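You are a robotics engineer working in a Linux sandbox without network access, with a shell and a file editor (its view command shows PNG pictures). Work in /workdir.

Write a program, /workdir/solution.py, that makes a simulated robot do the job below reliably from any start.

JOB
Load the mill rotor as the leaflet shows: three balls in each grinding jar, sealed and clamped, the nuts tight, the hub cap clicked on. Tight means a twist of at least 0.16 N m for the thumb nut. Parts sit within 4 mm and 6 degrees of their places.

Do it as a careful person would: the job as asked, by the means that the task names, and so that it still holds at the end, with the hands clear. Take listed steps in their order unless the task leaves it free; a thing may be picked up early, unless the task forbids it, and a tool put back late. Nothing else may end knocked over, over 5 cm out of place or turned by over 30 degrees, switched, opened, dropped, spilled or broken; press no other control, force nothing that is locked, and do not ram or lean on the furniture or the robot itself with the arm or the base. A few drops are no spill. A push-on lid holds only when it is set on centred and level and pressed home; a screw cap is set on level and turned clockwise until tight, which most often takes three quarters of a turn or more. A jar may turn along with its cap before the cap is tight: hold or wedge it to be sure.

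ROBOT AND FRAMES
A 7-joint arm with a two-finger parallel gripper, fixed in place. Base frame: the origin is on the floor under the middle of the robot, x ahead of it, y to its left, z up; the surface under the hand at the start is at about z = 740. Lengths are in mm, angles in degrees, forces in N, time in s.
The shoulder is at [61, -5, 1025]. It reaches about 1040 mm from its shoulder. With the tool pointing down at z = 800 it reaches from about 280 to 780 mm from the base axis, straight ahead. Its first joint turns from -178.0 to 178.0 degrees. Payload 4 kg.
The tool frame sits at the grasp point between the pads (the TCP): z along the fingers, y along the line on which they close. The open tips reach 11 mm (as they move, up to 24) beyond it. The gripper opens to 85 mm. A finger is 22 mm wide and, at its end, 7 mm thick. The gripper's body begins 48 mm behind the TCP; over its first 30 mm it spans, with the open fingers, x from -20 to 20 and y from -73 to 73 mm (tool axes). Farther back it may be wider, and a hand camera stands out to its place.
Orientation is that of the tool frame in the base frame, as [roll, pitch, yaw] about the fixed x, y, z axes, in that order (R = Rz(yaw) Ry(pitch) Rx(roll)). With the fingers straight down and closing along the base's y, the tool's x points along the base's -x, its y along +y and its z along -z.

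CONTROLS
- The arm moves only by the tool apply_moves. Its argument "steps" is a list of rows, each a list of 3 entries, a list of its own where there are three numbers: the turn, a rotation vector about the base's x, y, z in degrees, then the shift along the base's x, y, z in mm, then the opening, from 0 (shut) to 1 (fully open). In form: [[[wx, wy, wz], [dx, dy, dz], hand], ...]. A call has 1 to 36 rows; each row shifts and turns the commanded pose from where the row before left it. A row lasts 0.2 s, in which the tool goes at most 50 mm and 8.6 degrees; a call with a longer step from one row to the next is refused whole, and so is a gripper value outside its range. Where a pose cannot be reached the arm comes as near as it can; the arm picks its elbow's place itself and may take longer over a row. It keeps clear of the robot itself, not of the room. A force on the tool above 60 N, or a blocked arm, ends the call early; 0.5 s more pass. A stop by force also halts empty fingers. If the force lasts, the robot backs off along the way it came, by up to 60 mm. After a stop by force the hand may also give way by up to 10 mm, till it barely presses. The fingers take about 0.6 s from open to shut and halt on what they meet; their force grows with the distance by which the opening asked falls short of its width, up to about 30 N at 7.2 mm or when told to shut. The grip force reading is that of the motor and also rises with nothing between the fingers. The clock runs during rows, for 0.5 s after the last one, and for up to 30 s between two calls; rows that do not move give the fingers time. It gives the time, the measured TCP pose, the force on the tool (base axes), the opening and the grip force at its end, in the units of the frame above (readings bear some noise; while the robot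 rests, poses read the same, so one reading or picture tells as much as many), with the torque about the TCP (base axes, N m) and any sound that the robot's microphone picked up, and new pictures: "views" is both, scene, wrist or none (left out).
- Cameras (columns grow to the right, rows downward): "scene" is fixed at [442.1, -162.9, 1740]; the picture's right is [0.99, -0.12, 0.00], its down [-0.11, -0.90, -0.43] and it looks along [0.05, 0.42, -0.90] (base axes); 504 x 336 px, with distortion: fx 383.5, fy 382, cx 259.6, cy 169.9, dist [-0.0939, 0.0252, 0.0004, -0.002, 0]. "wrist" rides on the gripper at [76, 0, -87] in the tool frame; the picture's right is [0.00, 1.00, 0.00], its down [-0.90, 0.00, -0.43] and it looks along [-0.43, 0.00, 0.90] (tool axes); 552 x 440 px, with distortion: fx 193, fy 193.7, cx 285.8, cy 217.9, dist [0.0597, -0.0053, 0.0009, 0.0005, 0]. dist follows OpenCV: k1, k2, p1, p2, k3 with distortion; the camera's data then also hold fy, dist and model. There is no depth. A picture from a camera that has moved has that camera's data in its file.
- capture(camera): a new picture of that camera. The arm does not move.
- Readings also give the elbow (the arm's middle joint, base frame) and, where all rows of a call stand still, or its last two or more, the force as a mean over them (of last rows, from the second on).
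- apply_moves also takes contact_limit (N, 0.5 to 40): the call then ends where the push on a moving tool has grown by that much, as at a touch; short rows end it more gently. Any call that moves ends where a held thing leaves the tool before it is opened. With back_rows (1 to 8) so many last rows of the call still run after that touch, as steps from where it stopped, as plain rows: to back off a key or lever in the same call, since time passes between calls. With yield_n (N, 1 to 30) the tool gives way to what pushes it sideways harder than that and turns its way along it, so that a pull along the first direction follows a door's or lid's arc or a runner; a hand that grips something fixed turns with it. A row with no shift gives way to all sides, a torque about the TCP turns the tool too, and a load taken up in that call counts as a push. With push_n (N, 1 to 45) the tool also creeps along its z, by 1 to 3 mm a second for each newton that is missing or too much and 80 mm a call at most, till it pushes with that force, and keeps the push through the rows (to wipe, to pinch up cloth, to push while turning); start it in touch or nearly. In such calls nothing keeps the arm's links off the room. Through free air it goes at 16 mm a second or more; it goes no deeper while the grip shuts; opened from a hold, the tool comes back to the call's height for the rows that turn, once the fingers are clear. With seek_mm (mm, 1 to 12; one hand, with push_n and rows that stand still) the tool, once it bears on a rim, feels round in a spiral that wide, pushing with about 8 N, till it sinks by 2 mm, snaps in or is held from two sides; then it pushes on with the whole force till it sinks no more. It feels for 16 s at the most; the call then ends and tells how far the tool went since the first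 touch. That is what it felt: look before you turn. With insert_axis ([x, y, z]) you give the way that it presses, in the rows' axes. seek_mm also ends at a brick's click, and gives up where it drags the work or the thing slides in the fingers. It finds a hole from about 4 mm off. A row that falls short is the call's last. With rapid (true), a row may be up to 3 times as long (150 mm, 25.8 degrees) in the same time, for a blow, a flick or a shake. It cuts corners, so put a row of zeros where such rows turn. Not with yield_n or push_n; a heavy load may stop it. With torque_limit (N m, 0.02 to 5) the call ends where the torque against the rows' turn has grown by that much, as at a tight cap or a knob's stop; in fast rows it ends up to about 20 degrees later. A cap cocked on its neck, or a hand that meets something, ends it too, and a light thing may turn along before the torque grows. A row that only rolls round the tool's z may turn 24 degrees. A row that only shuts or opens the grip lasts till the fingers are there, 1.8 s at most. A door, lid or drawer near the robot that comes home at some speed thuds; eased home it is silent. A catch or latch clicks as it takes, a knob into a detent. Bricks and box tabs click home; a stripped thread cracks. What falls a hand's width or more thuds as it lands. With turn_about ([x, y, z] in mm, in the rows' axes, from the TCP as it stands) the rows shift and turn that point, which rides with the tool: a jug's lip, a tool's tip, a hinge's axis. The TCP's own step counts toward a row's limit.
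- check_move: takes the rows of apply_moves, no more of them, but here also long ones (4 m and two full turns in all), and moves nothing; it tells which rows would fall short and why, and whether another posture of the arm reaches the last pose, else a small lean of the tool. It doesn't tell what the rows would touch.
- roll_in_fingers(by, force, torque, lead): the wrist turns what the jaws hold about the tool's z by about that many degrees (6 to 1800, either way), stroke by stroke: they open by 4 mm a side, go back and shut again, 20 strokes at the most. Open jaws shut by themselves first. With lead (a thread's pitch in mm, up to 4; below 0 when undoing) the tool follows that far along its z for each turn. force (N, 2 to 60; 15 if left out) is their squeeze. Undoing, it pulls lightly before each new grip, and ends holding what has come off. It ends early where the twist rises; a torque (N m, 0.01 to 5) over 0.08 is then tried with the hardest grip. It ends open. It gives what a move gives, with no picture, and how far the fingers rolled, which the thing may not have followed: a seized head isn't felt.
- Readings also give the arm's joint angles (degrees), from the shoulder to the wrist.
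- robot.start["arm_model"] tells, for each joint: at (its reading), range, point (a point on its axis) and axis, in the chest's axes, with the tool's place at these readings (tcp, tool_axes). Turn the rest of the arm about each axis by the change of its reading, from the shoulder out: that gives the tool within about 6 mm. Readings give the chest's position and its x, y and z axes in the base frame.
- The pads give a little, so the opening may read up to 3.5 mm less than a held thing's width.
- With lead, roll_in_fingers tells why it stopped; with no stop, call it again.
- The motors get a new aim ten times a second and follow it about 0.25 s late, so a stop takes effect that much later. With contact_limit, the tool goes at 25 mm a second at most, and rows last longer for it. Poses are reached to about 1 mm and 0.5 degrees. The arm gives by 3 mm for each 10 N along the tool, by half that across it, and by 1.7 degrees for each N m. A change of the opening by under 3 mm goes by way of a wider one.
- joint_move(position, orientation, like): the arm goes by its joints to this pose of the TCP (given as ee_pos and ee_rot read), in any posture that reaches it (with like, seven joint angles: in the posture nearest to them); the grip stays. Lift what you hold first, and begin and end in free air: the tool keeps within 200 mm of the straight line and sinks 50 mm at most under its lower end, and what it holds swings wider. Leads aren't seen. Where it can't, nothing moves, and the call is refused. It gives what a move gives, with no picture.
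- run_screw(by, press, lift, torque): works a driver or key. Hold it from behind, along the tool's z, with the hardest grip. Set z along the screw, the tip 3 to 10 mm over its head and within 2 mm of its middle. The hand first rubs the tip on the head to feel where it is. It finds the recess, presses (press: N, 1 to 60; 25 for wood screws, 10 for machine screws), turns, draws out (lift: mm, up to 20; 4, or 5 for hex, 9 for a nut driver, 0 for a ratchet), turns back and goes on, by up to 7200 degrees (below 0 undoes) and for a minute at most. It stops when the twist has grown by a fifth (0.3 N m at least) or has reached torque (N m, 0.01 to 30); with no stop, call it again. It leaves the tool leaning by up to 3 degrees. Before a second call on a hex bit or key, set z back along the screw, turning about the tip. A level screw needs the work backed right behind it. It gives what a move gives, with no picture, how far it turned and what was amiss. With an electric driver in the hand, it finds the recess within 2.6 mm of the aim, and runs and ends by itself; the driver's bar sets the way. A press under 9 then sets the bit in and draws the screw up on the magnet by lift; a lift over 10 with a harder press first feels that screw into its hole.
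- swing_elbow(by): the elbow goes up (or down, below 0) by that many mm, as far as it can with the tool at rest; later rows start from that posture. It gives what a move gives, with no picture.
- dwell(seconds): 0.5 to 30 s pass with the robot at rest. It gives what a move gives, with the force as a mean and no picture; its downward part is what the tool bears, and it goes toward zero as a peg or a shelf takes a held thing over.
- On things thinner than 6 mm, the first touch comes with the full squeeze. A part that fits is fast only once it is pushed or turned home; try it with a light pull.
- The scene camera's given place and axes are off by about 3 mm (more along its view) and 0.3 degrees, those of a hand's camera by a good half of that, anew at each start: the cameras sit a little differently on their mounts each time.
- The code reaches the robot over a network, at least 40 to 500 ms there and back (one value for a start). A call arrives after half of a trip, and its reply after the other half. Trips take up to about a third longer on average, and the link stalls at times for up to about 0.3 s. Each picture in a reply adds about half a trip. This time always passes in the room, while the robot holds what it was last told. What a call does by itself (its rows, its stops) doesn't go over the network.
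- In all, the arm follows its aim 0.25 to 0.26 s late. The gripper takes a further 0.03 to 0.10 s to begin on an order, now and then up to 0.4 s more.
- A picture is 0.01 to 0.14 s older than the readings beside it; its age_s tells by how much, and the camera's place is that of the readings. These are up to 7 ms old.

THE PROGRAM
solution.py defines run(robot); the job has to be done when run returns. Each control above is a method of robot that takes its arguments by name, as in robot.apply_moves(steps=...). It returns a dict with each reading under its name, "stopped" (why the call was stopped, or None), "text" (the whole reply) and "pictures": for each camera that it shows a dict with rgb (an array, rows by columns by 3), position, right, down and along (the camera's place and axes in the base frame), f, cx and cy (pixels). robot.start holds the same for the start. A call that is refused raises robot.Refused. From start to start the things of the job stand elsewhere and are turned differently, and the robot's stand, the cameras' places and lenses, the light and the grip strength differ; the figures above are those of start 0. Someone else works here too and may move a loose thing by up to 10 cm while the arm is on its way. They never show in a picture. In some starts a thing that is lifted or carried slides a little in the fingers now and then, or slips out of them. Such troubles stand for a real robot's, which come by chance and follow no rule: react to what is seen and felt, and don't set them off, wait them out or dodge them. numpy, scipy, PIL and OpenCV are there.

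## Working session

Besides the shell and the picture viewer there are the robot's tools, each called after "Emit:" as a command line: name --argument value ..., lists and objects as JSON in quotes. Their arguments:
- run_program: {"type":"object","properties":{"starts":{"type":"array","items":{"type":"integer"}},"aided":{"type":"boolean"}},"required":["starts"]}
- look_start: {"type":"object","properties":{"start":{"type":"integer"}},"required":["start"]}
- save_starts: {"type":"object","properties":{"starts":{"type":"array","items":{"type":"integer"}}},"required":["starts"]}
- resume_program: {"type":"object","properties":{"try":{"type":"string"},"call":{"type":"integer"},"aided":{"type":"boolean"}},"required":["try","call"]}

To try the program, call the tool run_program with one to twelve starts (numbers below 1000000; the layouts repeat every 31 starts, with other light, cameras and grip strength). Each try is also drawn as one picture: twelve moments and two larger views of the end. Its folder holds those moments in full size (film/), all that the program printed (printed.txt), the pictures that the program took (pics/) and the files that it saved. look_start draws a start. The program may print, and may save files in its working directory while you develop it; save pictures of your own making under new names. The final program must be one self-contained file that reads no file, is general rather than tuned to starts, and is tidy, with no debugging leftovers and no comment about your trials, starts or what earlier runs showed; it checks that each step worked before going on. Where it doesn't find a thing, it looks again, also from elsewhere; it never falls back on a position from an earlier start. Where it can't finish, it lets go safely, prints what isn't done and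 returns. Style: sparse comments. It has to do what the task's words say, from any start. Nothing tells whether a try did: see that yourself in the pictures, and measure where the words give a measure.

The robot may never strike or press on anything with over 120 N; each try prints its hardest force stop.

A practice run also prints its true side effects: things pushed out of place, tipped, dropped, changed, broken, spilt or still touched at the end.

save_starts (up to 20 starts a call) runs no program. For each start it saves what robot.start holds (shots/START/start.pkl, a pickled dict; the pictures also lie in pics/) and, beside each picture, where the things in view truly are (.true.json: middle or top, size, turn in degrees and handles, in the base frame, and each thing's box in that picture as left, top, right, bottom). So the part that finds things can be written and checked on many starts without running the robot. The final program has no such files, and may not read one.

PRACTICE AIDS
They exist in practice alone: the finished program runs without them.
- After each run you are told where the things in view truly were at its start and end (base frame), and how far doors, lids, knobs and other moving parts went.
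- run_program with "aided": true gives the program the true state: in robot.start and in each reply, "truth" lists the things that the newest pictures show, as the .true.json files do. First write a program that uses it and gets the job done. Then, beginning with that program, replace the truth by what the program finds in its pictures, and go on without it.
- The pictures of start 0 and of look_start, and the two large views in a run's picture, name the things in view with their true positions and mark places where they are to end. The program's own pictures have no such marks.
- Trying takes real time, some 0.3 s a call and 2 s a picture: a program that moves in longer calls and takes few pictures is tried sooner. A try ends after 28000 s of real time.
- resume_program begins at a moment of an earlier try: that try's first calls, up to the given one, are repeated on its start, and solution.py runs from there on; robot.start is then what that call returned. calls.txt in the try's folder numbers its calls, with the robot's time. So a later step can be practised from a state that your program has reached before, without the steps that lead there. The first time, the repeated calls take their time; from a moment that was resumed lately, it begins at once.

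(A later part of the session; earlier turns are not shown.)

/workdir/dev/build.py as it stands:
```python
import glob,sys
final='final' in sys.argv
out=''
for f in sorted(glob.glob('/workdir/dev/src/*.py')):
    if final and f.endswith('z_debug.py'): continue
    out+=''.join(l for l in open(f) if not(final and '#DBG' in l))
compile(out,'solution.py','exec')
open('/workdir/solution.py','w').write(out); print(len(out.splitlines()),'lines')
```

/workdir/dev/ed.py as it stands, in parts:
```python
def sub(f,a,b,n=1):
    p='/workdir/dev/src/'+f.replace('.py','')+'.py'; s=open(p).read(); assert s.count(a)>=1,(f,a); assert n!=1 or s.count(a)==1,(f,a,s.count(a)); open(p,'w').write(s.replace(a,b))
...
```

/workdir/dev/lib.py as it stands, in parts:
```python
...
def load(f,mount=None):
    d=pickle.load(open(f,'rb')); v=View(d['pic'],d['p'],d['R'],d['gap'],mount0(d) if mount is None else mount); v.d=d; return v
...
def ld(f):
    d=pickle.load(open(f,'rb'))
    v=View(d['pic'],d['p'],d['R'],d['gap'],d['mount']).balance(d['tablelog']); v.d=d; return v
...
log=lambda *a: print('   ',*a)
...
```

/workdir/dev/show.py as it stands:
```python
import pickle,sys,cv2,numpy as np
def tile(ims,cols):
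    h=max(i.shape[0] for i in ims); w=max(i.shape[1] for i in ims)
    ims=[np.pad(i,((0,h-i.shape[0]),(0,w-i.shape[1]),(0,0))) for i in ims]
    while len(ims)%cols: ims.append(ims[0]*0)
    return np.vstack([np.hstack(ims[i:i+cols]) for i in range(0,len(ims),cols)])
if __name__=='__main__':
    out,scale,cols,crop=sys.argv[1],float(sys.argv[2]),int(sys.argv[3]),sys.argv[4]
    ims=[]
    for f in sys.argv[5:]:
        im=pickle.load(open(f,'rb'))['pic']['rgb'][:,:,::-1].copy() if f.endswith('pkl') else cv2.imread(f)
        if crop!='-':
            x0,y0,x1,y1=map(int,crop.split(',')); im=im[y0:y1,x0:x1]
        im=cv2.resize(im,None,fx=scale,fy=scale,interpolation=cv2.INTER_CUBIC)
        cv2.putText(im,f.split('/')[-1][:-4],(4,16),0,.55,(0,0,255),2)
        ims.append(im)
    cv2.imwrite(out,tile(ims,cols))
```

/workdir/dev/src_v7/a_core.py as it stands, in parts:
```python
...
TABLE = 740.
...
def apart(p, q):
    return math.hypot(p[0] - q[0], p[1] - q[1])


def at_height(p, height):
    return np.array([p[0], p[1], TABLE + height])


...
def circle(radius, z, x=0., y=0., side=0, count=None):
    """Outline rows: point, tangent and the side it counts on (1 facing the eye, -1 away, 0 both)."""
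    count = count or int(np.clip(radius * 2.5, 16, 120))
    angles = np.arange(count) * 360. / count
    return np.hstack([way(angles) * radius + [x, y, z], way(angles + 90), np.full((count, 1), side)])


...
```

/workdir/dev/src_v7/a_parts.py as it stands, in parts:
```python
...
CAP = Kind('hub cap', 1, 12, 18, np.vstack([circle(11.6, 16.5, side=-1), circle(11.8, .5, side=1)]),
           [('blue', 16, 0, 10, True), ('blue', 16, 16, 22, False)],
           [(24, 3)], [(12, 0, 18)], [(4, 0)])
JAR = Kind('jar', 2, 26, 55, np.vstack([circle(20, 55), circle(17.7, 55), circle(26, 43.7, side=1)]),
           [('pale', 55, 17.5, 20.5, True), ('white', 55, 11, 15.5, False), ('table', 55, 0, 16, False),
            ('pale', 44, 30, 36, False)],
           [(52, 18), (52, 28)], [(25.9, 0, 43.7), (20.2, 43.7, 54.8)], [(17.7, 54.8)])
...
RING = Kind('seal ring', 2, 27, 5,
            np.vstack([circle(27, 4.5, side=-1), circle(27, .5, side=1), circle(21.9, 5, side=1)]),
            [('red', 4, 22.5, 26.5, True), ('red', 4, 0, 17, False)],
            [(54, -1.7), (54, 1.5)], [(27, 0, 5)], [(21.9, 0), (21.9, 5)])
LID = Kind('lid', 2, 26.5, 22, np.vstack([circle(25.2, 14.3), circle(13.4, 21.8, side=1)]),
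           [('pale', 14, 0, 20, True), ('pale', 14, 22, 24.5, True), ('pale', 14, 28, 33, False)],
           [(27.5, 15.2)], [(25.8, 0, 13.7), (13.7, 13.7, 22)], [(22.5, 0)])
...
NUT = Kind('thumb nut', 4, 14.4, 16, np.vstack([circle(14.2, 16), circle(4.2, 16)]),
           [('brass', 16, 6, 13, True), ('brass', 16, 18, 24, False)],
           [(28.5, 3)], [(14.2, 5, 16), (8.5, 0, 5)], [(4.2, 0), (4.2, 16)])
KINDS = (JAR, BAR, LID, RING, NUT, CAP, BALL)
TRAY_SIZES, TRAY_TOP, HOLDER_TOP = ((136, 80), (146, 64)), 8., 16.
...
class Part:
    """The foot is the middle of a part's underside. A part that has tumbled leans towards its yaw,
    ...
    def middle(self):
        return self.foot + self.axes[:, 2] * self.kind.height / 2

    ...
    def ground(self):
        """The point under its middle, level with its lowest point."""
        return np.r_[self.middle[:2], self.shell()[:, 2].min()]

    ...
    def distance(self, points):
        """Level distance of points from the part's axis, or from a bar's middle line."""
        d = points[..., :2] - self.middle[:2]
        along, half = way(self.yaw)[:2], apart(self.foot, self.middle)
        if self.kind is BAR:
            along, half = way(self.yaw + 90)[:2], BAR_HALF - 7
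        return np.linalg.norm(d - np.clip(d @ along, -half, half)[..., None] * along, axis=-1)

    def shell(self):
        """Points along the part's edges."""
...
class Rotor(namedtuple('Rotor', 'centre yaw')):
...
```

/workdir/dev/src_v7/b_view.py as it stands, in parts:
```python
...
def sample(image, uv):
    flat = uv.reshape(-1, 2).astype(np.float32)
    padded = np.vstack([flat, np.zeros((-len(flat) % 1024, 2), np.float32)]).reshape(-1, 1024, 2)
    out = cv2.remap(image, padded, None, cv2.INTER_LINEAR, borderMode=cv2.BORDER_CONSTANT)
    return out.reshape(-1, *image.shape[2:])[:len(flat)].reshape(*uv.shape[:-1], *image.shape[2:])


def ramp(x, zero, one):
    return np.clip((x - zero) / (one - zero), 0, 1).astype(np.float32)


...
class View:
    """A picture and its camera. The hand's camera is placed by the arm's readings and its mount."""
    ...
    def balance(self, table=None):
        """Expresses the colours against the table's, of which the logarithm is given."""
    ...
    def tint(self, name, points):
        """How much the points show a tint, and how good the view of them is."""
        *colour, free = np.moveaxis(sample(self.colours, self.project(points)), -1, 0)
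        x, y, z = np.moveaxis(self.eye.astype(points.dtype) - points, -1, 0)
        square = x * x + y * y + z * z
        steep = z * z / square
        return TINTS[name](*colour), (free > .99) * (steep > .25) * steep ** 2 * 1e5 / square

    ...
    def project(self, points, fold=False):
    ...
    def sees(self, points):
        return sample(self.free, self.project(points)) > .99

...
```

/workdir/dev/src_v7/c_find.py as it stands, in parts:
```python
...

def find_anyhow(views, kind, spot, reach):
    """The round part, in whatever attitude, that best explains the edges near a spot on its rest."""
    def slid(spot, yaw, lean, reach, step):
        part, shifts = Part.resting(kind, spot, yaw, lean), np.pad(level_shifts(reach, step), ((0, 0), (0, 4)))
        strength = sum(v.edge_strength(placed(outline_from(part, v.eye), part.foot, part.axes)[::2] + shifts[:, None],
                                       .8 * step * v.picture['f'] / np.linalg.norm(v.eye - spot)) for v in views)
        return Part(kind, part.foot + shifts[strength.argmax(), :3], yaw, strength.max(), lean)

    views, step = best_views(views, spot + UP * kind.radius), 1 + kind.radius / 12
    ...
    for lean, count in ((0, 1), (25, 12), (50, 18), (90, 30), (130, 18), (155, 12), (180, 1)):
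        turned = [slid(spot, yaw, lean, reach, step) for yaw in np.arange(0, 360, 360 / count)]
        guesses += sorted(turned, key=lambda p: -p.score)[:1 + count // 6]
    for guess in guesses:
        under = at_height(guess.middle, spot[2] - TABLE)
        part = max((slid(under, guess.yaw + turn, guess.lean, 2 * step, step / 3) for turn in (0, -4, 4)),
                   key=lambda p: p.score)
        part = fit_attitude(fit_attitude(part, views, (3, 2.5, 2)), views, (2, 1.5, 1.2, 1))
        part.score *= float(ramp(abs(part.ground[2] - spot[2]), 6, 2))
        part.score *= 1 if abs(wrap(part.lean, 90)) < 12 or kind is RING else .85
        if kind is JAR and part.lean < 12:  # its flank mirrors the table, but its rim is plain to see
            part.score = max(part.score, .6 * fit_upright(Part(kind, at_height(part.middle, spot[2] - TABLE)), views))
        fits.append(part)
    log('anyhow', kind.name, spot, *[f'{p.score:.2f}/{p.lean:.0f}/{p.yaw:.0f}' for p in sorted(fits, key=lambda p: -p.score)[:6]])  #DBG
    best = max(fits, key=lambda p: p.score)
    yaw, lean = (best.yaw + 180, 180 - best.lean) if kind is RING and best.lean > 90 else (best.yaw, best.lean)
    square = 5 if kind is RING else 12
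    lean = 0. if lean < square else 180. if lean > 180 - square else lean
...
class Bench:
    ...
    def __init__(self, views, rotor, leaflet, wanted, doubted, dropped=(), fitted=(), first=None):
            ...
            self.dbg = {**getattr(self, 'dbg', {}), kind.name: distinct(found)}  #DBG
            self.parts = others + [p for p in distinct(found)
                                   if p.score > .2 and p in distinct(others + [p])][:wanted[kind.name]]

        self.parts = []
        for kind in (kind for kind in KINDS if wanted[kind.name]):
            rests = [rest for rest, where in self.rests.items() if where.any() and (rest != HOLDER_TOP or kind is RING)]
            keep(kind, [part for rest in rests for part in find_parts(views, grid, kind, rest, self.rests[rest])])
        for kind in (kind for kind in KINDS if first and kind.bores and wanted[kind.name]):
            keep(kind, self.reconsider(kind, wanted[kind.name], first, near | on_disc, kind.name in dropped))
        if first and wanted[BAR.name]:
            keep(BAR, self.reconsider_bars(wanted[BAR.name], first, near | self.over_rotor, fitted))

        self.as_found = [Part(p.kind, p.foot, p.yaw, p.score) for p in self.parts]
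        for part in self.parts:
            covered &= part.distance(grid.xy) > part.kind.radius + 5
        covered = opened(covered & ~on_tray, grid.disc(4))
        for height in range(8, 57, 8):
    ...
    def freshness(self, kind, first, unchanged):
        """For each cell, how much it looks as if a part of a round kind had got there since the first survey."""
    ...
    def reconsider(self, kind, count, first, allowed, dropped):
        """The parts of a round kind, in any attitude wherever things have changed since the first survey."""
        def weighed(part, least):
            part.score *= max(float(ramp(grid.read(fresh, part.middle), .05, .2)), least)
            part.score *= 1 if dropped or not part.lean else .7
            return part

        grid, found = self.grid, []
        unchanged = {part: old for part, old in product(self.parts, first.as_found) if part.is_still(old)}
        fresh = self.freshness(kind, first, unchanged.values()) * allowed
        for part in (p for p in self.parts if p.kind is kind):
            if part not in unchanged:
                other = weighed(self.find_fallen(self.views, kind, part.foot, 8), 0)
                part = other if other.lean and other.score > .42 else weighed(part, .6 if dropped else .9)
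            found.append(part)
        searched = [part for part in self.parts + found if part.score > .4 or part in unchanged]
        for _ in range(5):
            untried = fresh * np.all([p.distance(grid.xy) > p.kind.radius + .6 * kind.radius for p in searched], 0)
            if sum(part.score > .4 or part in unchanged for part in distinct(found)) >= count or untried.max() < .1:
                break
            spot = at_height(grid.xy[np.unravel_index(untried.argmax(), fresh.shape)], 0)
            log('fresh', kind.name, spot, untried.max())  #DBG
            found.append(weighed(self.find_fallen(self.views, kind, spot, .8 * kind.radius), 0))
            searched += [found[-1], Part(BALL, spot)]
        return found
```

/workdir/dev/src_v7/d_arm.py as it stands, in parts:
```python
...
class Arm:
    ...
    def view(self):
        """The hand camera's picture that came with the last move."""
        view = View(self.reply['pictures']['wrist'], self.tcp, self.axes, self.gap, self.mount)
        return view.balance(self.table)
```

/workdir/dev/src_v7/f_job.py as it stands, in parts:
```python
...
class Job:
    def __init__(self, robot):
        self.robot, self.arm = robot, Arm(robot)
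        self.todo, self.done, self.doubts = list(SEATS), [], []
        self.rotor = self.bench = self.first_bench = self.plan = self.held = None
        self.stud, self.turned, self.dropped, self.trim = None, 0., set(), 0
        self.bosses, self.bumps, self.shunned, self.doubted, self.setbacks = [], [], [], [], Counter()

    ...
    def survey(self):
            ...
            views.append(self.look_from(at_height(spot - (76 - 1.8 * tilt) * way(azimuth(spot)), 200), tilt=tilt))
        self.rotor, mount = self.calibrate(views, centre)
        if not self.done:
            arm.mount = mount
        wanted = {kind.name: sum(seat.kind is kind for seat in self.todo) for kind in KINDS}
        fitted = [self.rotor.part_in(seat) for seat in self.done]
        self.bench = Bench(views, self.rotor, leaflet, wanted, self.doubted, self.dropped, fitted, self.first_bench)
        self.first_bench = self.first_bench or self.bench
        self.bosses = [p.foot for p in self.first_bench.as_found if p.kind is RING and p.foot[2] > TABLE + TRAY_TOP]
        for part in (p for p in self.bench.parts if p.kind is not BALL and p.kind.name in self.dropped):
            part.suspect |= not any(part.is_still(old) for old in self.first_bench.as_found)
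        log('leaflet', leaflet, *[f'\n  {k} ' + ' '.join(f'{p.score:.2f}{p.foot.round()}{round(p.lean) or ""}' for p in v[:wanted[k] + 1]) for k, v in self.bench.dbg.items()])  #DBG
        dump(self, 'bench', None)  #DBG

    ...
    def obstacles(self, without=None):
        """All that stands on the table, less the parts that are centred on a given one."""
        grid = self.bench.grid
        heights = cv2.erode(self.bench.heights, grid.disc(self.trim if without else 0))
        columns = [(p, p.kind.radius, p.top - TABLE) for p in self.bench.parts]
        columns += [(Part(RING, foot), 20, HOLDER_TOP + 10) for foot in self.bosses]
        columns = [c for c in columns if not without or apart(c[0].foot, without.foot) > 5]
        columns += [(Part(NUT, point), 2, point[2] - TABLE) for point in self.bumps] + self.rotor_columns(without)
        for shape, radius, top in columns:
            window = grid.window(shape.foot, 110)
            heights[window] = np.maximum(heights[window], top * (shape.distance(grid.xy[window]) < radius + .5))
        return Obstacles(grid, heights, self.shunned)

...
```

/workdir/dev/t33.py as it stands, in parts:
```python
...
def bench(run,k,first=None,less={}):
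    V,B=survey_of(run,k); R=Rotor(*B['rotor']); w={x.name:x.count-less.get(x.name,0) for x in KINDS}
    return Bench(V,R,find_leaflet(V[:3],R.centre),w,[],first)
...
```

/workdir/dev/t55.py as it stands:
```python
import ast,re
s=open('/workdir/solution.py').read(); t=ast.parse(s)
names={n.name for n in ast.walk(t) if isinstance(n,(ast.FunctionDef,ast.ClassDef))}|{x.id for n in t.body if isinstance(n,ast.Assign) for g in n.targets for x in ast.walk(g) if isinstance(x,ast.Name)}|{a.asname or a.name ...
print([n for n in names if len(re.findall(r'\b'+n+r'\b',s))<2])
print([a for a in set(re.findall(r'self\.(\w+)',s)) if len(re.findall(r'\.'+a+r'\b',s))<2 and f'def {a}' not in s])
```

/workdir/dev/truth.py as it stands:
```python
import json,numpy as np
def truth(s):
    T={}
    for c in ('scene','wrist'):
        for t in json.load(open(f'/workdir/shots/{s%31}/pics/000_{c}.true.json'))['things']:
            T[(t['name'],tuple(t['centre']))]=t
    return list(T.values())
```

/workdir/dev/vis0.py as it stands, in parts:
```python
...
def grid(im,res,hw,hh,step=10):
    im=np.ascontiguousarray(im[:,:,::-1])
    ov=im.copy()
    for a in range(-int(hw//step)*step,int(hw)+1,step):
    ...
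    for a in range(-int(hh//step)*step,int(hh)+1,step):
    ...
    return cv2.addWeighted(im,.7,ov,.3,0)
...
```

View /workdir/v/a.png

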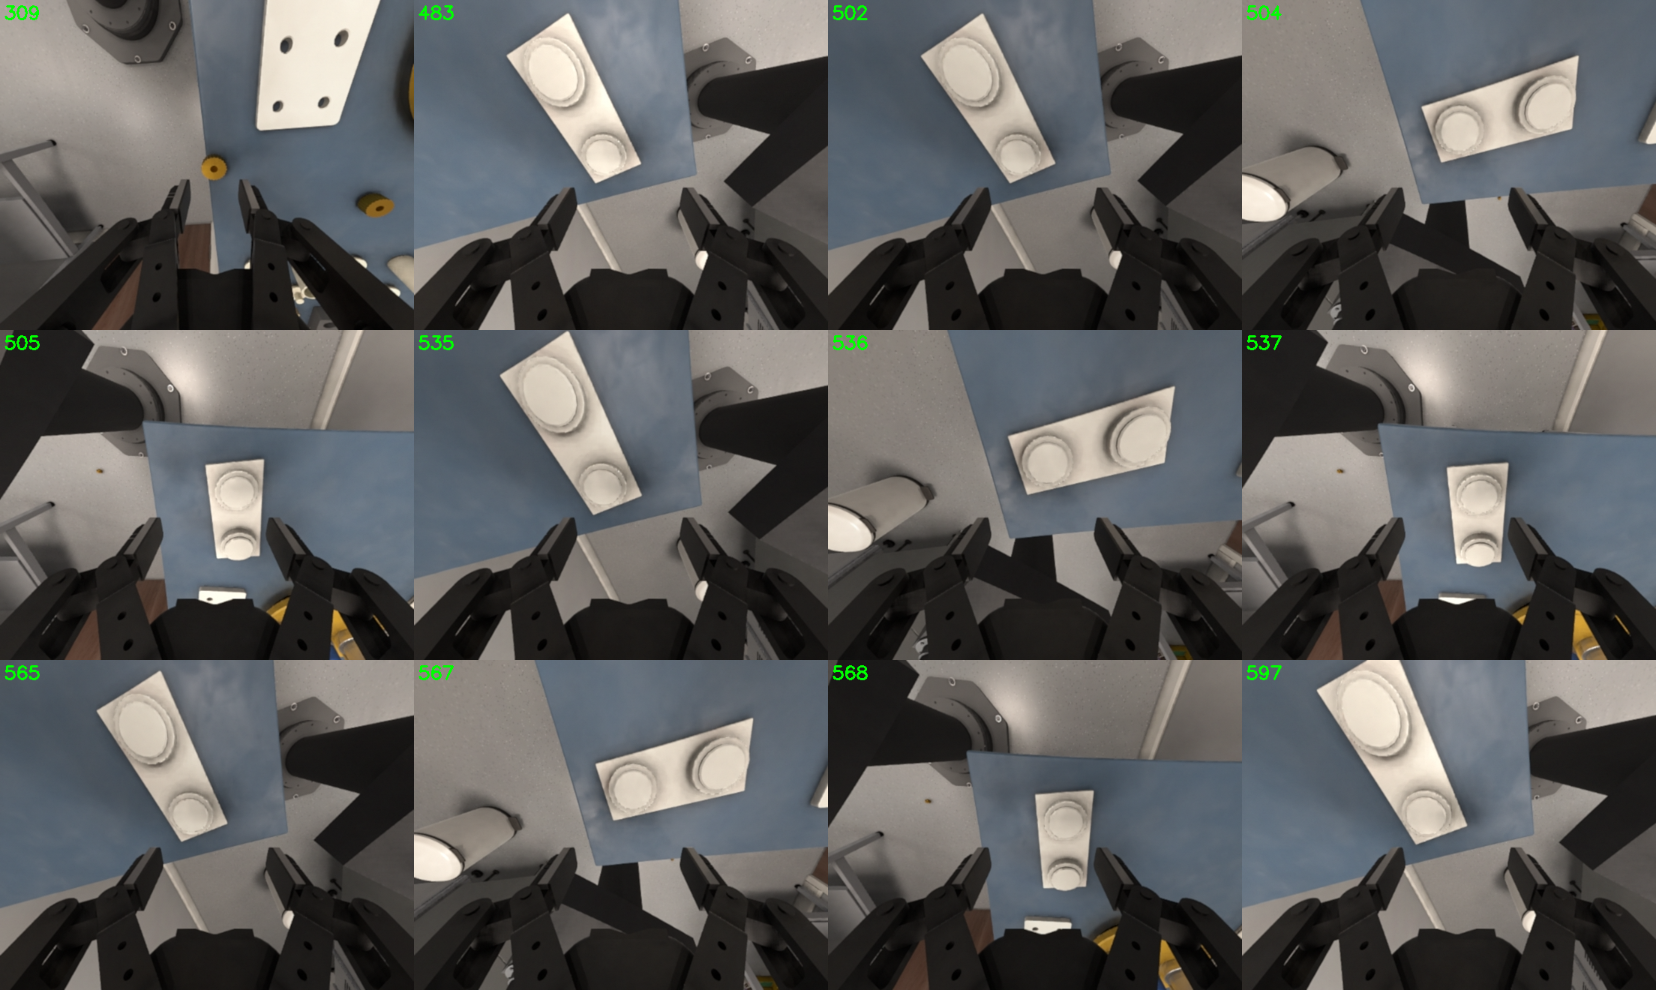

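```bash
cd /workdir/dev; cat lib.py; cat t49.py; cat ed.py; cat bench_new.txt | cut -c1-170 | tail -70
```

```text
import glob,pickle,sys,os,numpy as np
np.set_printoptions(precision=2,suppress=True,linewidth=200)
sys.path.insert(0,'/workdir/dev')
from show import tile
from truth import truth
for _f in sorted(glob.glob('/workdir/dev/src/*.py')): exec(compile(open(_f).read(),_f,'exec'))
def mount0(d):
    c=d['pic']; R=d['R']; A=np.array([c['right'],c['down'],c['along']]).T
    return np.r_[(np.array(c['position'])-d['p'])@R, Rotation.from_matrix(R.T@A).as_rotvec(degrees=True)]
def load(f,mount=None):
    d=pickle.load(open(f,'rb')); v=View(d['pic'],d['p'],d['R'],d['gap'],mount0(d) if mount is None else mount); v.d=d; return v
def overlay(v,P,k=3,pad=10,mask=False):
    uv,_,ok=v.normals(P)
    x0,y0,x1,y1=np.clip(np.r_[uv[ok].min(0)-pad,uv[ok].max(0)+pad].astype(int),0,[552,440,552,440])
    im=v.picture['rgb'][:,:,::-1].copy()
    if mask: im[v.free<.5,1]|=64
    im=cv2.resize(im[y0:y1,x0:x1],None,fx=k,fy=k,interpolation=cv2.INTER_CUBIC)
    for u in uv[ok]: cv2.circle(im,tuple(np.round(((u-[x0,y0]+.5)*k-.5)*16).astype(int)),10,(255,0,255),-1,cv2.LINE_AA,4)
    return im
def ld(f):
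    d=pickle.load(open(f,'rb'))
    v=View(d['pic'],d['p'],d['R'],d['gap'],d['mount']).balance(d['tablelog']); v.d=d; return v
def survey_of(run,k=0):
    fs=sorted(glob.glob(f'/workdir/runs/{run}/*.pkl')); b=[i for i,f in enumerate(fs) if 'bench' in f][k]
    B=pickle.load(open(fs[b],'rb')); V=[]
    for f in fs[:b][::-1]:
        if 'survey' not in f or len(V)==14: break
        d=pickle.load(open(f,'rb')); v=View(d['pic'],d['p'],d['R'],d['gap'],B['mount']).balance(B['tablelog']); v.d=d; V.insert(0,v)
    return (V if len(V)==14 else V[-9:]),B
log=lambda *a: print('   ',*a)
class _A: pass
def job_of(run,k=0,ndone=None):
    """A Job with the bench of the k-th survey."""
    V,B=survey_of(run,k); j=Job.__new__(Job); j.arm=_A(); j.arm.aim=Pose(UP,20,0); j.rotor=Rotor(*B['rotor'])
    j.bench=Bench(V,j.rotor,find_leaflet(V[:3],j.rotor.centre),{k.name:k.count for k in KINDS},[])
    j.bench.parts=[p for p in j.bench.parts if p.score>.35]
    j.done,j.todo=SEATS[:ndone],SEATS[ndone:]; j.bosses=[]; j.bumps=[]; j.shunned=[]; j.trim=0; j.V=V
    return j
# benchmark: first survey after each drop or slip; is the fallen part found?
from lib import *
import multiprocessing as mp
import lib; lib.log=lambda *a: None
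NAMES={'jar':'grinding jar','lid':'grinding jar lid','ball':'grinding ball'}
def cases():
    for f in sorted(glob.glob('/workdir/runs/0[2-9]*/log.txt')):
        run=f.split('/')[-2]; L=open(f).read().split('\n'); k=-1; done=Counter(); last=None; pend=None
        for i,l in enumerate(L):
            if m:=re.match(r'(PLAN|RIGHT) ([a-z ]+?) [\[(]',l): last=m[2]
            if m:=re.match(r'verify (.*?) \[',l):
                if not any('sits badly' in x for x in L[i:i+4]): done[m[1]]+=1
            if l.startswith('DROP') or ('TROUBLE' in l and ('left the tool' in l or 'slipped' in l)): pend=last
            if re.match(r'\[\d+ bench',l):
                k+=1
                if pend and k: yield run,k,pend,dict(done)
                pend=None
def truths(V,name):
    T=[]
    for v in V:
        for t in v.d.get('truth') or []:
            if t['name']==NAMES.get(name,name) and all(math.dist(t['centre'],u)>3 for u in T): T.append(np.array(t['centre']))
    return T
def first_of(run):
    V,B=survey_of(run,0); r=Rotor(*B['rotor'])
    return Bench(V,r,find_leaflet(V[:3],r.centre),{k.name:k.count for k in KINDS},[])
def one(group):
    first=first_of(group[0][0]); out=[]
    for run,k,name,done in group:
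        V,B=survey_of(run,k); r=Rotor(*B['rotor']); kind=next(x for x in KINDS if x.name==name)
        fitted=[]; c=Counter()
        for s in SEATS:
            c[s.kind.name]+=1
            if c[s.kind.name]<=done.get(s.kind.name,0): fitted.append(r.part_in(s))
        wanted={x.name:(x.count-done.get(x.name,0))*(x is not BALL or kind is BALL) for x in KINDS}; t=time.time()
        b=Bench(V,r,find_leaflet(V[:3],r.centre),wanted,[],{name},fitted,first)
        T=[p for p in truths(V,name) if all(apart(p,f.foot)>4 or p[2]>f.top+2 or p[2]<f.foot[2]-12 for f in fitted if f.kind is kind)]
        found=[p for p in b.parts if p.kind is kind]; s=''
        for p in T:
            if any(o.kind is kind and math.dist(o.middle,p)<3.5 for o in first.as_found) and any(math.dist(q.middle,p)<4 for q in found): continue
            q=min(b.dbg[name] or [Part(kind,0*UP)],key=lambda q:math.dist(q.middle,p)); d=math.dist(q.middle,p)
            s+=f" | {'ok' if d<6 and q in found else 'MISS'} {p.round().astype(int)} r{apart(p,r.centre):.0f} d{d:.0f} s{q.score:.2f} l{q.lean:.0f}"
        ph=[q for q in b.dbg[name] if all(math.dist(q.middle,p)>8 for p in T)]
        s+=''.join(f" | {'PH' if q in found else 'ph'} {q.middle.round().astype(int)} {q.score:.2f}" for q in ph[:2] if q.score>.2)
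        out.append(f'{run[:3]}_{run[9:]}:{k} {name} {time.time()-t:.0f}s'+s)
    return out
if __name__=='__main__':
    C=[c for c in cases() if any(v.d.get('truth') for v in survey_of(c[0],c[1])[0][:1])]
    if len(sys.argv)>1: C=[c for c in C if re.search(sys.argv[1],f'{c[0][:3]}_{c[0][9:]}:{c[1]} {c[2]}')]
    if 'list' in sys.argv: print(len(C),Counter((c[0],c[2]) for c in C)); sys.exit()
    G={}
    for c in C: G.setdefault(c[0],[]).append(c)
    cv2.setNumThreads(1)
    with mp.Pool(2) as P:
        for out in P.imap(one,G.values()): print('\n'.join(out),flush=True)
def sub(f,a,b,n=1):
    p='/workdir/dev/src/'+f.replace('.py','')+'.py'; s=open(p).read(); assert s.count(a)>=1,(f,a); assert n!=1 or s.count(a)==1,(f,a,s.count(a)); open(p,'w').write(s.replace(a,b))
def between(f,a,z,b):
    p='/workdir/dev/src/'+f.replace('.py','')+'.py'; s=open(p).read(); i=s.index(a); j=s.index(z,i) if z else len(s); open(p,'w').write(s[:i]+b+s[j:])
020_10:1 jar 29s | ok [442 498 766] r288 d1 s0.66 l89
020_25:2 thumb nut 12s | ok [736  48 754] r264 d0 s0.64 l90
020_26:1 thumb nut 12s | ok [815 120 748] r175 d0 s0.96 l0
026_10:1 seal ring 33s | ok [651 219 788] r72 d3 s0.44 l53 | ok [482 456 742] r230 d1 s0.85 l0
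026_10:2 seal ring 37s | ok [651 219 788] r72 d3 s0.46 l52 | ok [544 361 755] r120 d1 s0.78 l30
026_20:1 thumb nut 12s
026_25:1 thumb nut 10s
026_25:3 thumb nut 11s | ok [603 190 748] r136 d0 s0.54 l180
027_10:2 thumb nut 10s | ok [572  94 754] r208 d0 s0.60 l88
032_0:1 jar 27s | ok [486 450 767] r229 d1 s0.49 l0
034_12:2 jar 27s | ok [739 346 765] r145 d2 s0.64 l88
034_12:3 seal ring 27s | ok [645 141 766] r85 d1 s0.79 l5
034_12:4 lid 20s | ok [501 258 751] r204 d0 s0.68 l180
034_12:15 thumb nut 12s | ok [925 143 748] r235 d1 s0.78 l180 | ok [786  17 748] r209 d1 s0.97 l0
034_12:16 thumb nut 15s | ok [731  67 748] r143 d0 s0.79 l0 | ok [925 143 748] r235 d0 s0.75 l180 | ok [786  17 748] r209 d1 s0.93 l0
034_12:17 thumb nut 18s | ok [731  67 748] r143 d0 s0.81 l0 | ok [925 143 748] r235 d0 s0.75 l180 | ok [786  17 748] r209 d1 s0.97 l0 | PH [659  14 748] 0.74
034_7:1 hub cap 30s | ok [418 186 749] r244 d0 s0.63 l0
034_7:2 jar 30s | ok [473 450 766] r271 d2 s0.42 l87
034_7:4 seal ring 21s
034_7:5 lid 35s | ok [557 174 762] r122 d2 s0.43 l163 | ph [383 320 759] 0.34
034_7:6 lid 29s | ok [633 194 775] r58 d2 s0.77 l0 | ok [557 174 762] r122 d3 s0.42 l163
035_1:1 seal ring 28s | ok [647 238 766] r74 d2 s0.69 l0
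035_1:2 seal ring 61s | ok [647 238 766] r74 d5 s0.58 l6 | MISS [654 240 771] r68 d13 s0.58 l6
035_13:2 thumb nut 10s | ok [554 108 748] r129 d0 s0.59 l0 | PH [833  65 748] 0.95 | PH [511 -38 748] 0.90
035_13:3 thumb nut 40s | ok [554 108 748] r129 d1 s0.43 l0 | PH [833  65 748] 0.93 | PH [186 299 754] 0.32
035_15:1 thumb nut 11s | PH [902  77 748] 0.90 | PH [635   1 748] 0.90
035_18:1 seal ring 26s | ok [557 244 766] r78 d4 s0.65 l12
035_18:2 thumb nut 11s | ok [686 166 754] r125 d1 s0.53 l92 | PH [692  32 748] 0.89 | PH [789 212 748] 0.84
035_18:3 thumb nut 13s | ok [686 166 754] r126 d1 s0.57 l91 | PH [789 212 748] 0.89 | PH [658  72 748] 0.87
035_21:1 lid 20s | ok [598 193 775] r59 d5 s0.47 l144
```

```bash
cd /workdir/dev; cat > t56.py <<'E'
# colour share of fallen-part fits in close looks
from lib import *
import lib, multiprocessing as mp
lib.log=lambda *a: None
NAMES={'jar':'grinding jar','lid':'grinding jar lid','ball':'grinding ball'}
TT={'thumb nut':'yellow','hub cap':'blue','seal ring':'red'}
def share(part,views,tint):
    pts=part.middle+(part.shell()-part.middle)*(1-2.5/part.kind.radius)
    out=[]
    for v in views:
        s,w=v.tint(tint,pts); out.append(float((s*(w>0)).sum()/max((w>0).sum(),12)))
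    return np.round(out,2)
def triples():
    for d in sorted(glob.glob('/workdir/runs/0[23]*')):
        fs=sorted(glob.glob(d+'/*_close.pkl')); n=[int(os.path.basename(f).split('_')[0]) for f in fs]; i=0
        while i+2<len(fs):
            if n[i+2]==n[i]+2: yield fs[i:i+3]; i+=3
            else: i+=1
def one(fs):
    d=pickle.load(open(fs[0],'rb')); name=d['part']['kind']
    if name not in TT: return None
    V=[ld(f) for f in fs]; kind=next(k for k in KINDS if k.name==name)
    T=[np.array(t['centre']) for v in V for t in (v.d.get('truth') or []) if t['name']==name]
    spot=np.array(d['part']['foot']); r=Rotor(*d['rotor'])
    rests=(22,) if apart(spot,r.centre)<85 else (0,8)
    p=max((find_anyhow(V,kind,at_height(spot,h),16) for h in rests),key=lambda p:p.score)
    dist=min([math.dist(t,p.middle) for t in T],default=-1)
    return f"{fs[0][14:-10]} {name} s{p.score:.2f} l{p.lean:.0f} d{dist:.0f} {share(p,V,TT[name])}"
if __name__=='__main__':
    cv2.setNumThreads(1)
    with mp.Pool(2) as P:
        for o in P.imap(one,list(triples())):
            if o: print(o,flush=True)
E
timeout 560 python3 t56.py 2>&1 | tail -90
```

```text
022_start13/030 thumb nut s0.03 l57 d63 [0. 0. 0.]
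022_start28/024 thumb nut s0.17 l87 d9 [0.83 0.77 0.33]
022_start29/024 thumb nut s0.00 l0 d85 [0. 0. 0.]
022_start5/027 thumb nut s0.73 l90 d0 [0.91 0.86 1.  ]
025_start2/030 hub cap s0.49 l88 d1 [1. 1. 1.]
025_start2/033 hub cap s0.42 l0 d1 [1.   0.97 1.  ]
025_start3/039 hub cap s0.55 l89 d1 [1. 1. 1.]
025_start3/042 hub cap s0.61 l0 d1 [1. 1. 1.]
025_start6/023 hub cap s0.50 l87 d1 [1. 1. 1.]
025_start6/026 hub cap s0.61 l0 d1 [1. 1. 1.]
025_start7/046 hub cap s0.45 l95 d2 [1. 1. 1.]
025_start7/049 hub cap s0.60 l0 d1 [1.   0.92 1.  ]
026_start25/104 thumb nut s0.55 l180 d0 [1. 1. 1.]
026_start25/117 thumb nut s0.59 l180 d-1 [1. 1. 1.]
026_start25/135 thumb nut s0.58 l180 d1 [1. 1. 1.]
026_start25/168 thumb nut s0.58 l180 d-1 [1.   0.99 1.  ]
026_start25/201 thumb nut s0.55 l180 d-1 [1. 1. 1.]
026_start25/204 thumb nut s0.69 l89 d1 [1.   1.   0.87]
026_start25/207 thumb nut s0.76 l0 d0 [1.   0.99 1.  ]
027_start10/022 hub cap s0.55 l0 d0 [1.   0.92 1.  ]
027_start10/087 thumb nut s0.67 l90 d0 [0.97 0.96 0.95]
027_start10/090 thumb nut s0.82 l0 d0 [0.97 1.   0.99]
028_start30/124 thumb nut s0.85 l0 d-1 [0.99 0.99 0.99]
028_start30/130 thumb nut s0.86 l0 d-1 [1. 1. 1.]
028_start39/094 thumb nut s0.82 l0 d-1 [0.99 0.81 1.  ]
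029_start44/096 thumb nut s0.88 l0 d-1 [1. 1. 1.]
029_start44/115 thumb nut s0.88 l0 d-1 [1. 1. 1.]
029_start44/134 thumb nut s0.86 l0 d-1 [1. 1. 1.]
029_start44/153 thumb nut s0.85 l0 d-1 [1. 1. 1.]
029_start44/171 thumb nut s0.89 l0 d-1 [1. 1. 1.]
029_start44/190 thumb nut s0.89 l0 d-1 [1. 1. 1.]
029_start44/209 thumb nut s0.74 l0 d-1 [1. 1. 1.]
029_start44/228 thumb nut s0.85 l0 d-1 [1. 1. 1.]
030_start44/075 thumb nut s0.29 l83 d-1 [0. 0. 0.]
030_start44/088 thumb nut s0.29 l88 d-1 [0. 0. 0.]
030_start44/106 thumb nut s0.00 l0 d-1 [0. 0. 0.]
030_start44/124 thumb nut s0.35 l90 d-1 [0. 0. 0.]
030_start44/142 thumb nut s0.00 l0 d-1 [0. 0. 0.]
030_start44/160 thumb nut s0.26 l118 d-1 [0. 0. 0.]
030_start44/178 thumb nut s0.24 l46 d-1 [0.01 0.02 0.  ]
030_start44/196 thumb nut s0.36 l0 d-1 [0.13 0.17 0.08]
030_start44/214 thumb nut s0.35 l90 d-1 [0. 0. 0.]
030_start44/232 thumb nut s0.41 l180 d-1 [0.23 0.1  0.1 ]
030_start44/250 thumb nut s0.34 l80 d-1 [0. 0. 0.]
030_start44/268 thumb nut s0.33 l89 d-1 [0. 0. 0.]
030_start54/074 thumb nut s0.64 l90 d-1 [0.88 0.95 0.86]
030_start54/077 thumb nut s0.82 l0 d-1 [0.98 1.   0.98]
033_start3/073 thumb nut s0.89 l0 d-1 [1. 1. 1.]
033_start61/076 thumb nut s0.85 l0 d-1 [1. 1. 1.]
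034_start12/067 seal ring s0.82 l0 d2 [0.87 0.97 0.82]
034_start12/321 thumb nut s0.80 l0 d0 [0.98 0.83 1.  ]
034_start12/327 thumb nut s0.85 l0 d0 [1.   1.   0.99]
034_start7/022 hub cap s0.37 l0 d0 [1. 1. 1.]
035_start1/042 seal ring s0.41 l21 d5 [0.62 0.99 0.64]
035_start1/060 seal ring s0.44 l6 d5 [0.66 1.   0.67]
035_start1/078 seal ring s0.57 l0 d2 [0.83 1.   0.84]
035_start1/096 seal ring s0.43 l10 d3 [0.72 1.   0.74]
035_start1/114 seal ring s0.40 l22 d4 [0.63 0.98 0.67]
035_start13/080 thumb nut s0.35 l22 d112 [1. 1. 1.]
035_start13/093 thumb nut s0.25 l81 d389 [0. 0. 0.]
035_start13/111 thumb nut s0.35 l22 d112 [1. 1. 1.]
035_start13/114 thumb nut s0.72 l90 d-1 [0.96 1.   0.98]
035_start13/117 thumb nut s0.86 l0 d0 [1. 1. 1.]
035_start13/123 thumb nut s0.27 l89 d314 [0. 0. 0.]
035_start13/136 thumb nut s0.62 l90 d-1 [0.86 0.96 0.87]
035_start13/139 thumb nut s0.81 l0 d267 [1. 1. 1.]
035_start13/158 thumb nut s0.84 l0 d341 [0.99 0.99 1.  ]
035_start15/072 thumb nut s0.82 l0 d0 [0.99 0.99 0.99]
035_start15/078 thumb nut s0.77 l0 d1 [0.98 0.61 0.99]
035_start18/034 seal ring s0.69 l0 d2 [0.86 0.95 0.84]
035_start18/080 thumb nut s0.85 l0 d0 [1.   0.87 0.99]
035_start18/086 thumb nut s0.61 l92 d1 [1.   0.96 0.84]
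035_start18/089 thumb nut s0.76 l90 d0 [0.97 0.99 0.94]
035_start18/092 thumb nut s0.82 l0 d0 [1.   1.   0.99]
035_start23/062 seal ring s0.68 l23 d1 [1.   0.98 1.  ]
035_start23/065 seal ring s0.81 l0 d1 [1. 1. 1.]
035_start23/106 thumb nut s0.51 l0 d1 [1. 1. 1.]
035_start4/054 seal ring s0.49 l0 d1 [1. 1. 1.]
035_start6/123 thumb nut s0.67 l180 d0 [1. 1. 1.]
035_start6/126 thumb nut s0.74 l90 d0 [0.99 0.99 0.95]
035_start6/129 thumb nut s0.82 l0 d0 [1. 1. 1.]
035_start6/135 thumb nut s0.33 l88 d283 [0. 0. 0.]
035_start6/148 thumb nut s0.35 l88 d288 [0. 0. 0.]
035_start6/166 thumb nut s0.38 l88 d275 [0. 0. 0.]
035_start6/184 thumb nut s0.40 l91 d281 [0. 0. 0.]
035_start6/202 thumb nut s0.31 l97 d231 [0. 0. 0.]
035_start6/220 thumb nut s0.27 l60 d203 [0. 0. 0.]
035_start8/031 seal ring s0.45 l24 d5 [0.73 1.   0.71]
035_start8/037 seal ring s0.61 l0 d1 [1. 1. 1.]
036_start69/083 thumb nut s0.75 l0 d-1 [1.   0.78 0.99]
```

```bash
cd /workdir/dev; grep -n "own_tint\|OWN_TINT" src/*.py; cat > e26.py <<'E'
from ed import *
sub('c_find','''def find_anyhow(views, kind, spot, reach):''','''def shows_colour(part, views):
    """How far a coloured part's own colour shows on it, in the view that has most of it."""
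    tint = {NUT.name: 'yellow', CAP.name: 'blue', RING.name: 'red'}.get(part.kind.name)
    if tint is None:
        return 1.
    points = part.middle + (part.shell() - part.middle) * (1 - 2.5 / part.kind.radius)
    shares = (view.tint(tint, points) for view in views)
    return float(ramp(max(share[weight > 0].sum() / max((weight > 0).sum(), 12) for share, weight in shares), .25, .5))


def find_anyhow(views, kind, spot, reach):''')
sub('c_find','''        part.score *= float(ramp(abs(part.ground[2] - spot[2]), 6, 2))
''','''        part.score *= float(ramp(abs(part.ground[2] - spot[2]), 6, 2)) * shows_colour(part, views)
''')
E
python3 e26.py
cat > t57.py <<'E'
from lib import *
import lib, json
lib.log=lambda *a: None
def views(ns):
    V=[]
    for n in ns:
        f=f'/workdir/runs/037_start73/pics/{n:03d}_wrist'; p=json.load(open(f+'.json')); p['rgb']=cv2.imread(f+'.png')[:,:,::-1].copy()
        v=View(p); v.free[245:]=0; V.append(v)
    t=np.median(np.log(np.vstack([sample(v.rgb,v.project(P))[v.sees(P)] for v in V for P in [circle(r,0)[:,:3]+[410,218,740] for r in (90,100,110)]])+6),0)
    return [v.balance(t) for v in V]
for ns,spot in (((481,482,483),(372,236)),((535,536,537),(372,236)),((623,625,626),(438,187))):
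    V=views(ns)
    for kind in (NUT,LID,JAR):
        print(ns,kind.name,*[f'{h}: {p.score:.2f} l{p.lean:.0f} {p.middle.round()}' for h in (0,8,16) for p in [find_anyhow(V,kind,at_height(spot,h),14)]],flush=True)
E
python3 t57.py
```

```text
(481, 482, 483) thumb nut 0: 0.00 l0 [377. 237. 748.] 8: 0.00 l0 [370. 248. 756.] 16: 0.00 l0 [376. 238. 764.]
(481, 482, 483) lid 0: 0.30 l154 [374. 233. 756.] 8: 0.34 l180 [374. 234. 759.] 16: 0.26 l180 [370. 234. 767.]
(481, 482, 483) jar 0: 0.29 l89 [375. 239. 766.] 8: 0.30 l91 [384. 232. 774.] 16: 0.23 l180 [370. 234. 783.]
(535, 536, 537) thumb nut 0: 0.00 l0 [366. 240. 748.] 8: 0.00 l0 [373. 251. 756.] 16: 0.00 l0 [372. 245. 764.]
(535, 536, 537) lid 0: 0.32 l180 [369. 237. 751.] 8: 0.33 l180 [372. 240. 759.] 16: 0.25 l180 [370. 236. 767.]
(535, 536, 537) jar 0: 0.33 l96 [368. 232. 767.] 8: 0.25 l180 [370. 236. 775.] 16: 0.24 l180 [370. 235. 783.]
(623, 625, 626) thumb nut 0: 0.00 l15 [442. 195. 750.] 8: 0.00 l0 [443. 189. 756.] 16: 0.00 l23 [444. 191. 765.]
(623, 625, 626) lid 0: 0.33 l180 [442. 188. 751.] 8: 0.47 l180 [442. 188. 759.] 16: 0.36 l180 [442. 187. 767.]
(623, 625, 626) jar 0: 0.35 l88 [441. 184. 767.] 8: 0.49 l180 [446. 187. 775.] 16: 0.56 l92 [443. 185. 782.]
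```

```bash
cd /workdir/dev; cat > e27.py <<'E'
from ed import *
sub('c_find','''        for kind in (kind for kind in KINDS if first and kind.bores and wanted[kind.name]):
''','''        self.bosses = first.bosses if first else [p.foot for p in self.parts
                                                  if p.kind is RING and p.foot[2] > TABLE + TRAY_TOP]
        for kind in (kind for kind in KINDS if first and kind.bores and wanted[kind.name]):
''')
sub('c_find','''        fresh = self.freshness(kind, first, unchanged.values()) * allowed
''','''        fresh = self.freshness(kind, first, unchanged.values()) * allowed
        for foot in self.bosses if kind is not RING else ():  # a ring's bare boss is new to see, but no part
            fresh *= Part(RING, foot).distance(grid.xy) > 18
''')
sub('f_job','''        self.bosses = [p.foot for p in self.first_bench.as_found if p.kind is RING and p.foot[2] > TABLE + TRAY_TOP]
''','')
sub('f_job','''        self.bosses, self.bumps, self.shunned, self.doubted, self.setbacks = [], [], [], [], Counter()''','''        self.bumps, self.shunned, self.doubted, self.setbacks = [], [], [], Counter()''')
sub('f_job','for foot in self.bosses]','for foot in self.bench.bosses]')
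E
python3 e27.py; grep -n bosses src/*.py | cut -c1-140; timeout 575 python3 t49.py > bench_e27.txt 2>&1; cut -c1-170 bench_e27.txt
```

```text
src/c_find.py:445:        self.bosses = first.bosses if first else [p.foot for p in self.parts
src/c_find.py:519:        for foot in self.bosses if kind is not RING else ():  # a ring's bare boss is new to see, but no part
src/f_job.py:124:        columns += [(Part(RING, foot), 20, HOLDER_TOP + 10) for foot in self.bench.bosses]
020_10:1 jar 25s | ok [442 498 766] r288 d1 s0.66 l89
020_25:2 thumb nut 10s | ok [736  48 754] r264 d0 s0.64 l90
020_26:1 thumb nut 9s | ok [815 120 748] r175 d0 s0.96 l0
026_10:1 seal ring 31s | ok [651 219 788] r72 d3 s0.44 l53 | ok [482 456 742] r230 d1 s0.85 l0
026_10:2 seal ring 35s | ok [651 219 788] r72 d3 s0.46 l52 | ok [544 361 755] r120 d1 s0.78 l30
026_20:1 thumb nut 12s
026_25:1 thumb nut 10s
026_25:3 thumb nut 11s | ok [603 190 748] r136 d0 s0.54 l180
027_10:2 thumb nut 10s | ok [572  94 754] r208 d0 s0.60 l88
027_20:1 clamp bar 13s | ok [707 186 746] r174 d0 s0.86 l0
027_20:2 clamp bar 13s | ok [681 131 746] r194 d1 s0.77 l0
027_26:1 ball 19s | MISS [632 279 780] r68 d56 s0.17 l0 | ok [595 138 748] r125 d1 s0.89 l0 | MISS [713 194 780] r50 d44 s0.23 l0 | MISS [727 185 780] r66 d49 s0.23 l0 | 
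032_0:1 jar 24s | ok [486 450 767] r229 d1 s0.49 l0
032_0:2 clamp bar 16s | ok [818 121 746] r252 d1 s0.83 l0
032_0:3 clamp bar 21s | ok [601 278 784] r24 d3 s0.56 l88 | ok [818 121 746] r252 d1 s0.81 l0 | ph [806 133 781] 0.34 | ph [245 208 746] 0.23
032_0:4 clamp bar 22s | ok [601 278 784] r24 d1 s0.70 l71 | ok [649 210 857] r63 d3 s0.58 l15 | ph [246 207 746] 0.22
032_5:2 clamp bar 15s
032_5:3 clamp bar 21s | ok [ 447 -319  751] r203 d1 s0.70 l-86
032_5:4 clamp bar 20s | ok [ 496 -261  746] r127 d1 s0.66 l0 | ok [ 447 -319  751] r203 d1 s0.70 l-89
032_5:5 clamp bar 16s | ok [ 497 -260  746] r126 d0 s0.64 l0 | ok [ 688 -113  746] r116 d1 s0.69 l0
032_5:6 clamp bar 17s | ok [ 497 -260  746] r126 d0 s0.66 l0 | ok [ 699 -101  746] r131 d1 s0.81 l0
032_5:7 clamp bar 22s | ok [ 497 -260  746] r126 d0 s0.68 l0 | ok [ 636 -202  791] r50 d1 s0.58 l-41 | ph [ 220 -163  746] 0.21
034_12:2 jar 28s | ok [739 346 765] r145 d2 s0.64 l88
034_12:3 seal ring 26s | ok [645 141 766] r85 d1 s0.79 l5
034_12:4 lid 18s | ok [501 258 751] r204 d0 s0.68 l180
034_12:12 clamp bar 17s | ok [809  77 746] r170 d0 s0.84 l0
034_12:13 clamp bar 16s | ok [809  77 746] r170 d0 s0.78 l0 | ok [539 281 746] r176 d1 s0.65 l0
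034_12:15 thumb nut 13s | ok [925 143 748] r235 d1 s0.78 l180 | ok [786  17 748] r209 d1 s0.97 l0
034_12:16 thumb nut 16s | ok [731  67 748] r143 d0 s0.79 l0 | ok [925 143 748] r235 d0 s0.75 l180 | ok [786  17 748] r209 d1 s0.93 l0
034_12:17 thumb nut 17s | ok [731  67 748] r143 d0 s0.81 l0 | ok [925 143 748] r235 d0 s0.75 l180 | ok [786  17 748] r209 d1 s0.97 l0 | PH [659  14 748] 0.74
034_7:1 hub cap 29s | ok [418 186 749] r244 d0 s0.63 l0
034_7:2 jar 32s | ok [473 450 766] r271 d2 s0.42 l87
034_7:4 seal ring 21s
034_7:5 lid 34s | ok [557 174 762] r122 d2 s0.43 l163
034_7:6 lid 26s | ok [633 194 775] r58 d2 s0.77 l0 | ok [557 174 762] r122 d3 s0.42 l163
035_1:1 seal ring 26s | ok [647 238 766] r74 d2 s0.69 l0
035_1:2 seal ring 51s | ok [647 238 766] r74 d5 s0.58 l6 | MISS [654 240 771] r68 d13 s0.58 l6
035_13:1 clamp bar 13s | ok [644 165 746] r144 d0 s0.77 l0
035_13:2 thumb nut 11s | ok [554 108 748] r129 d0 s0.59 l0 | PH [833  65 748] 0.95 | PH [511 -38 748] 0.90
035_13:3 thumb nut 36s | ok [554 108 748] r129 d1 s0.43 l0 | PH [833  65 748] 0.93
035_15:1 thumb nut 10s | PH [902  77 748] 0.90 | PH [635   1 748] 0.90
```

```bash
cd /workdir/dev; cp -r src src_v8; python3 build.py final; python3 t55.py; awk 'length>120' ../solution.py | wc -l; grep -c "DBG" ../solution.py; cp ../solution.py final_v8.py
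```

```text
1915 lines
[]
[]
0
0
```

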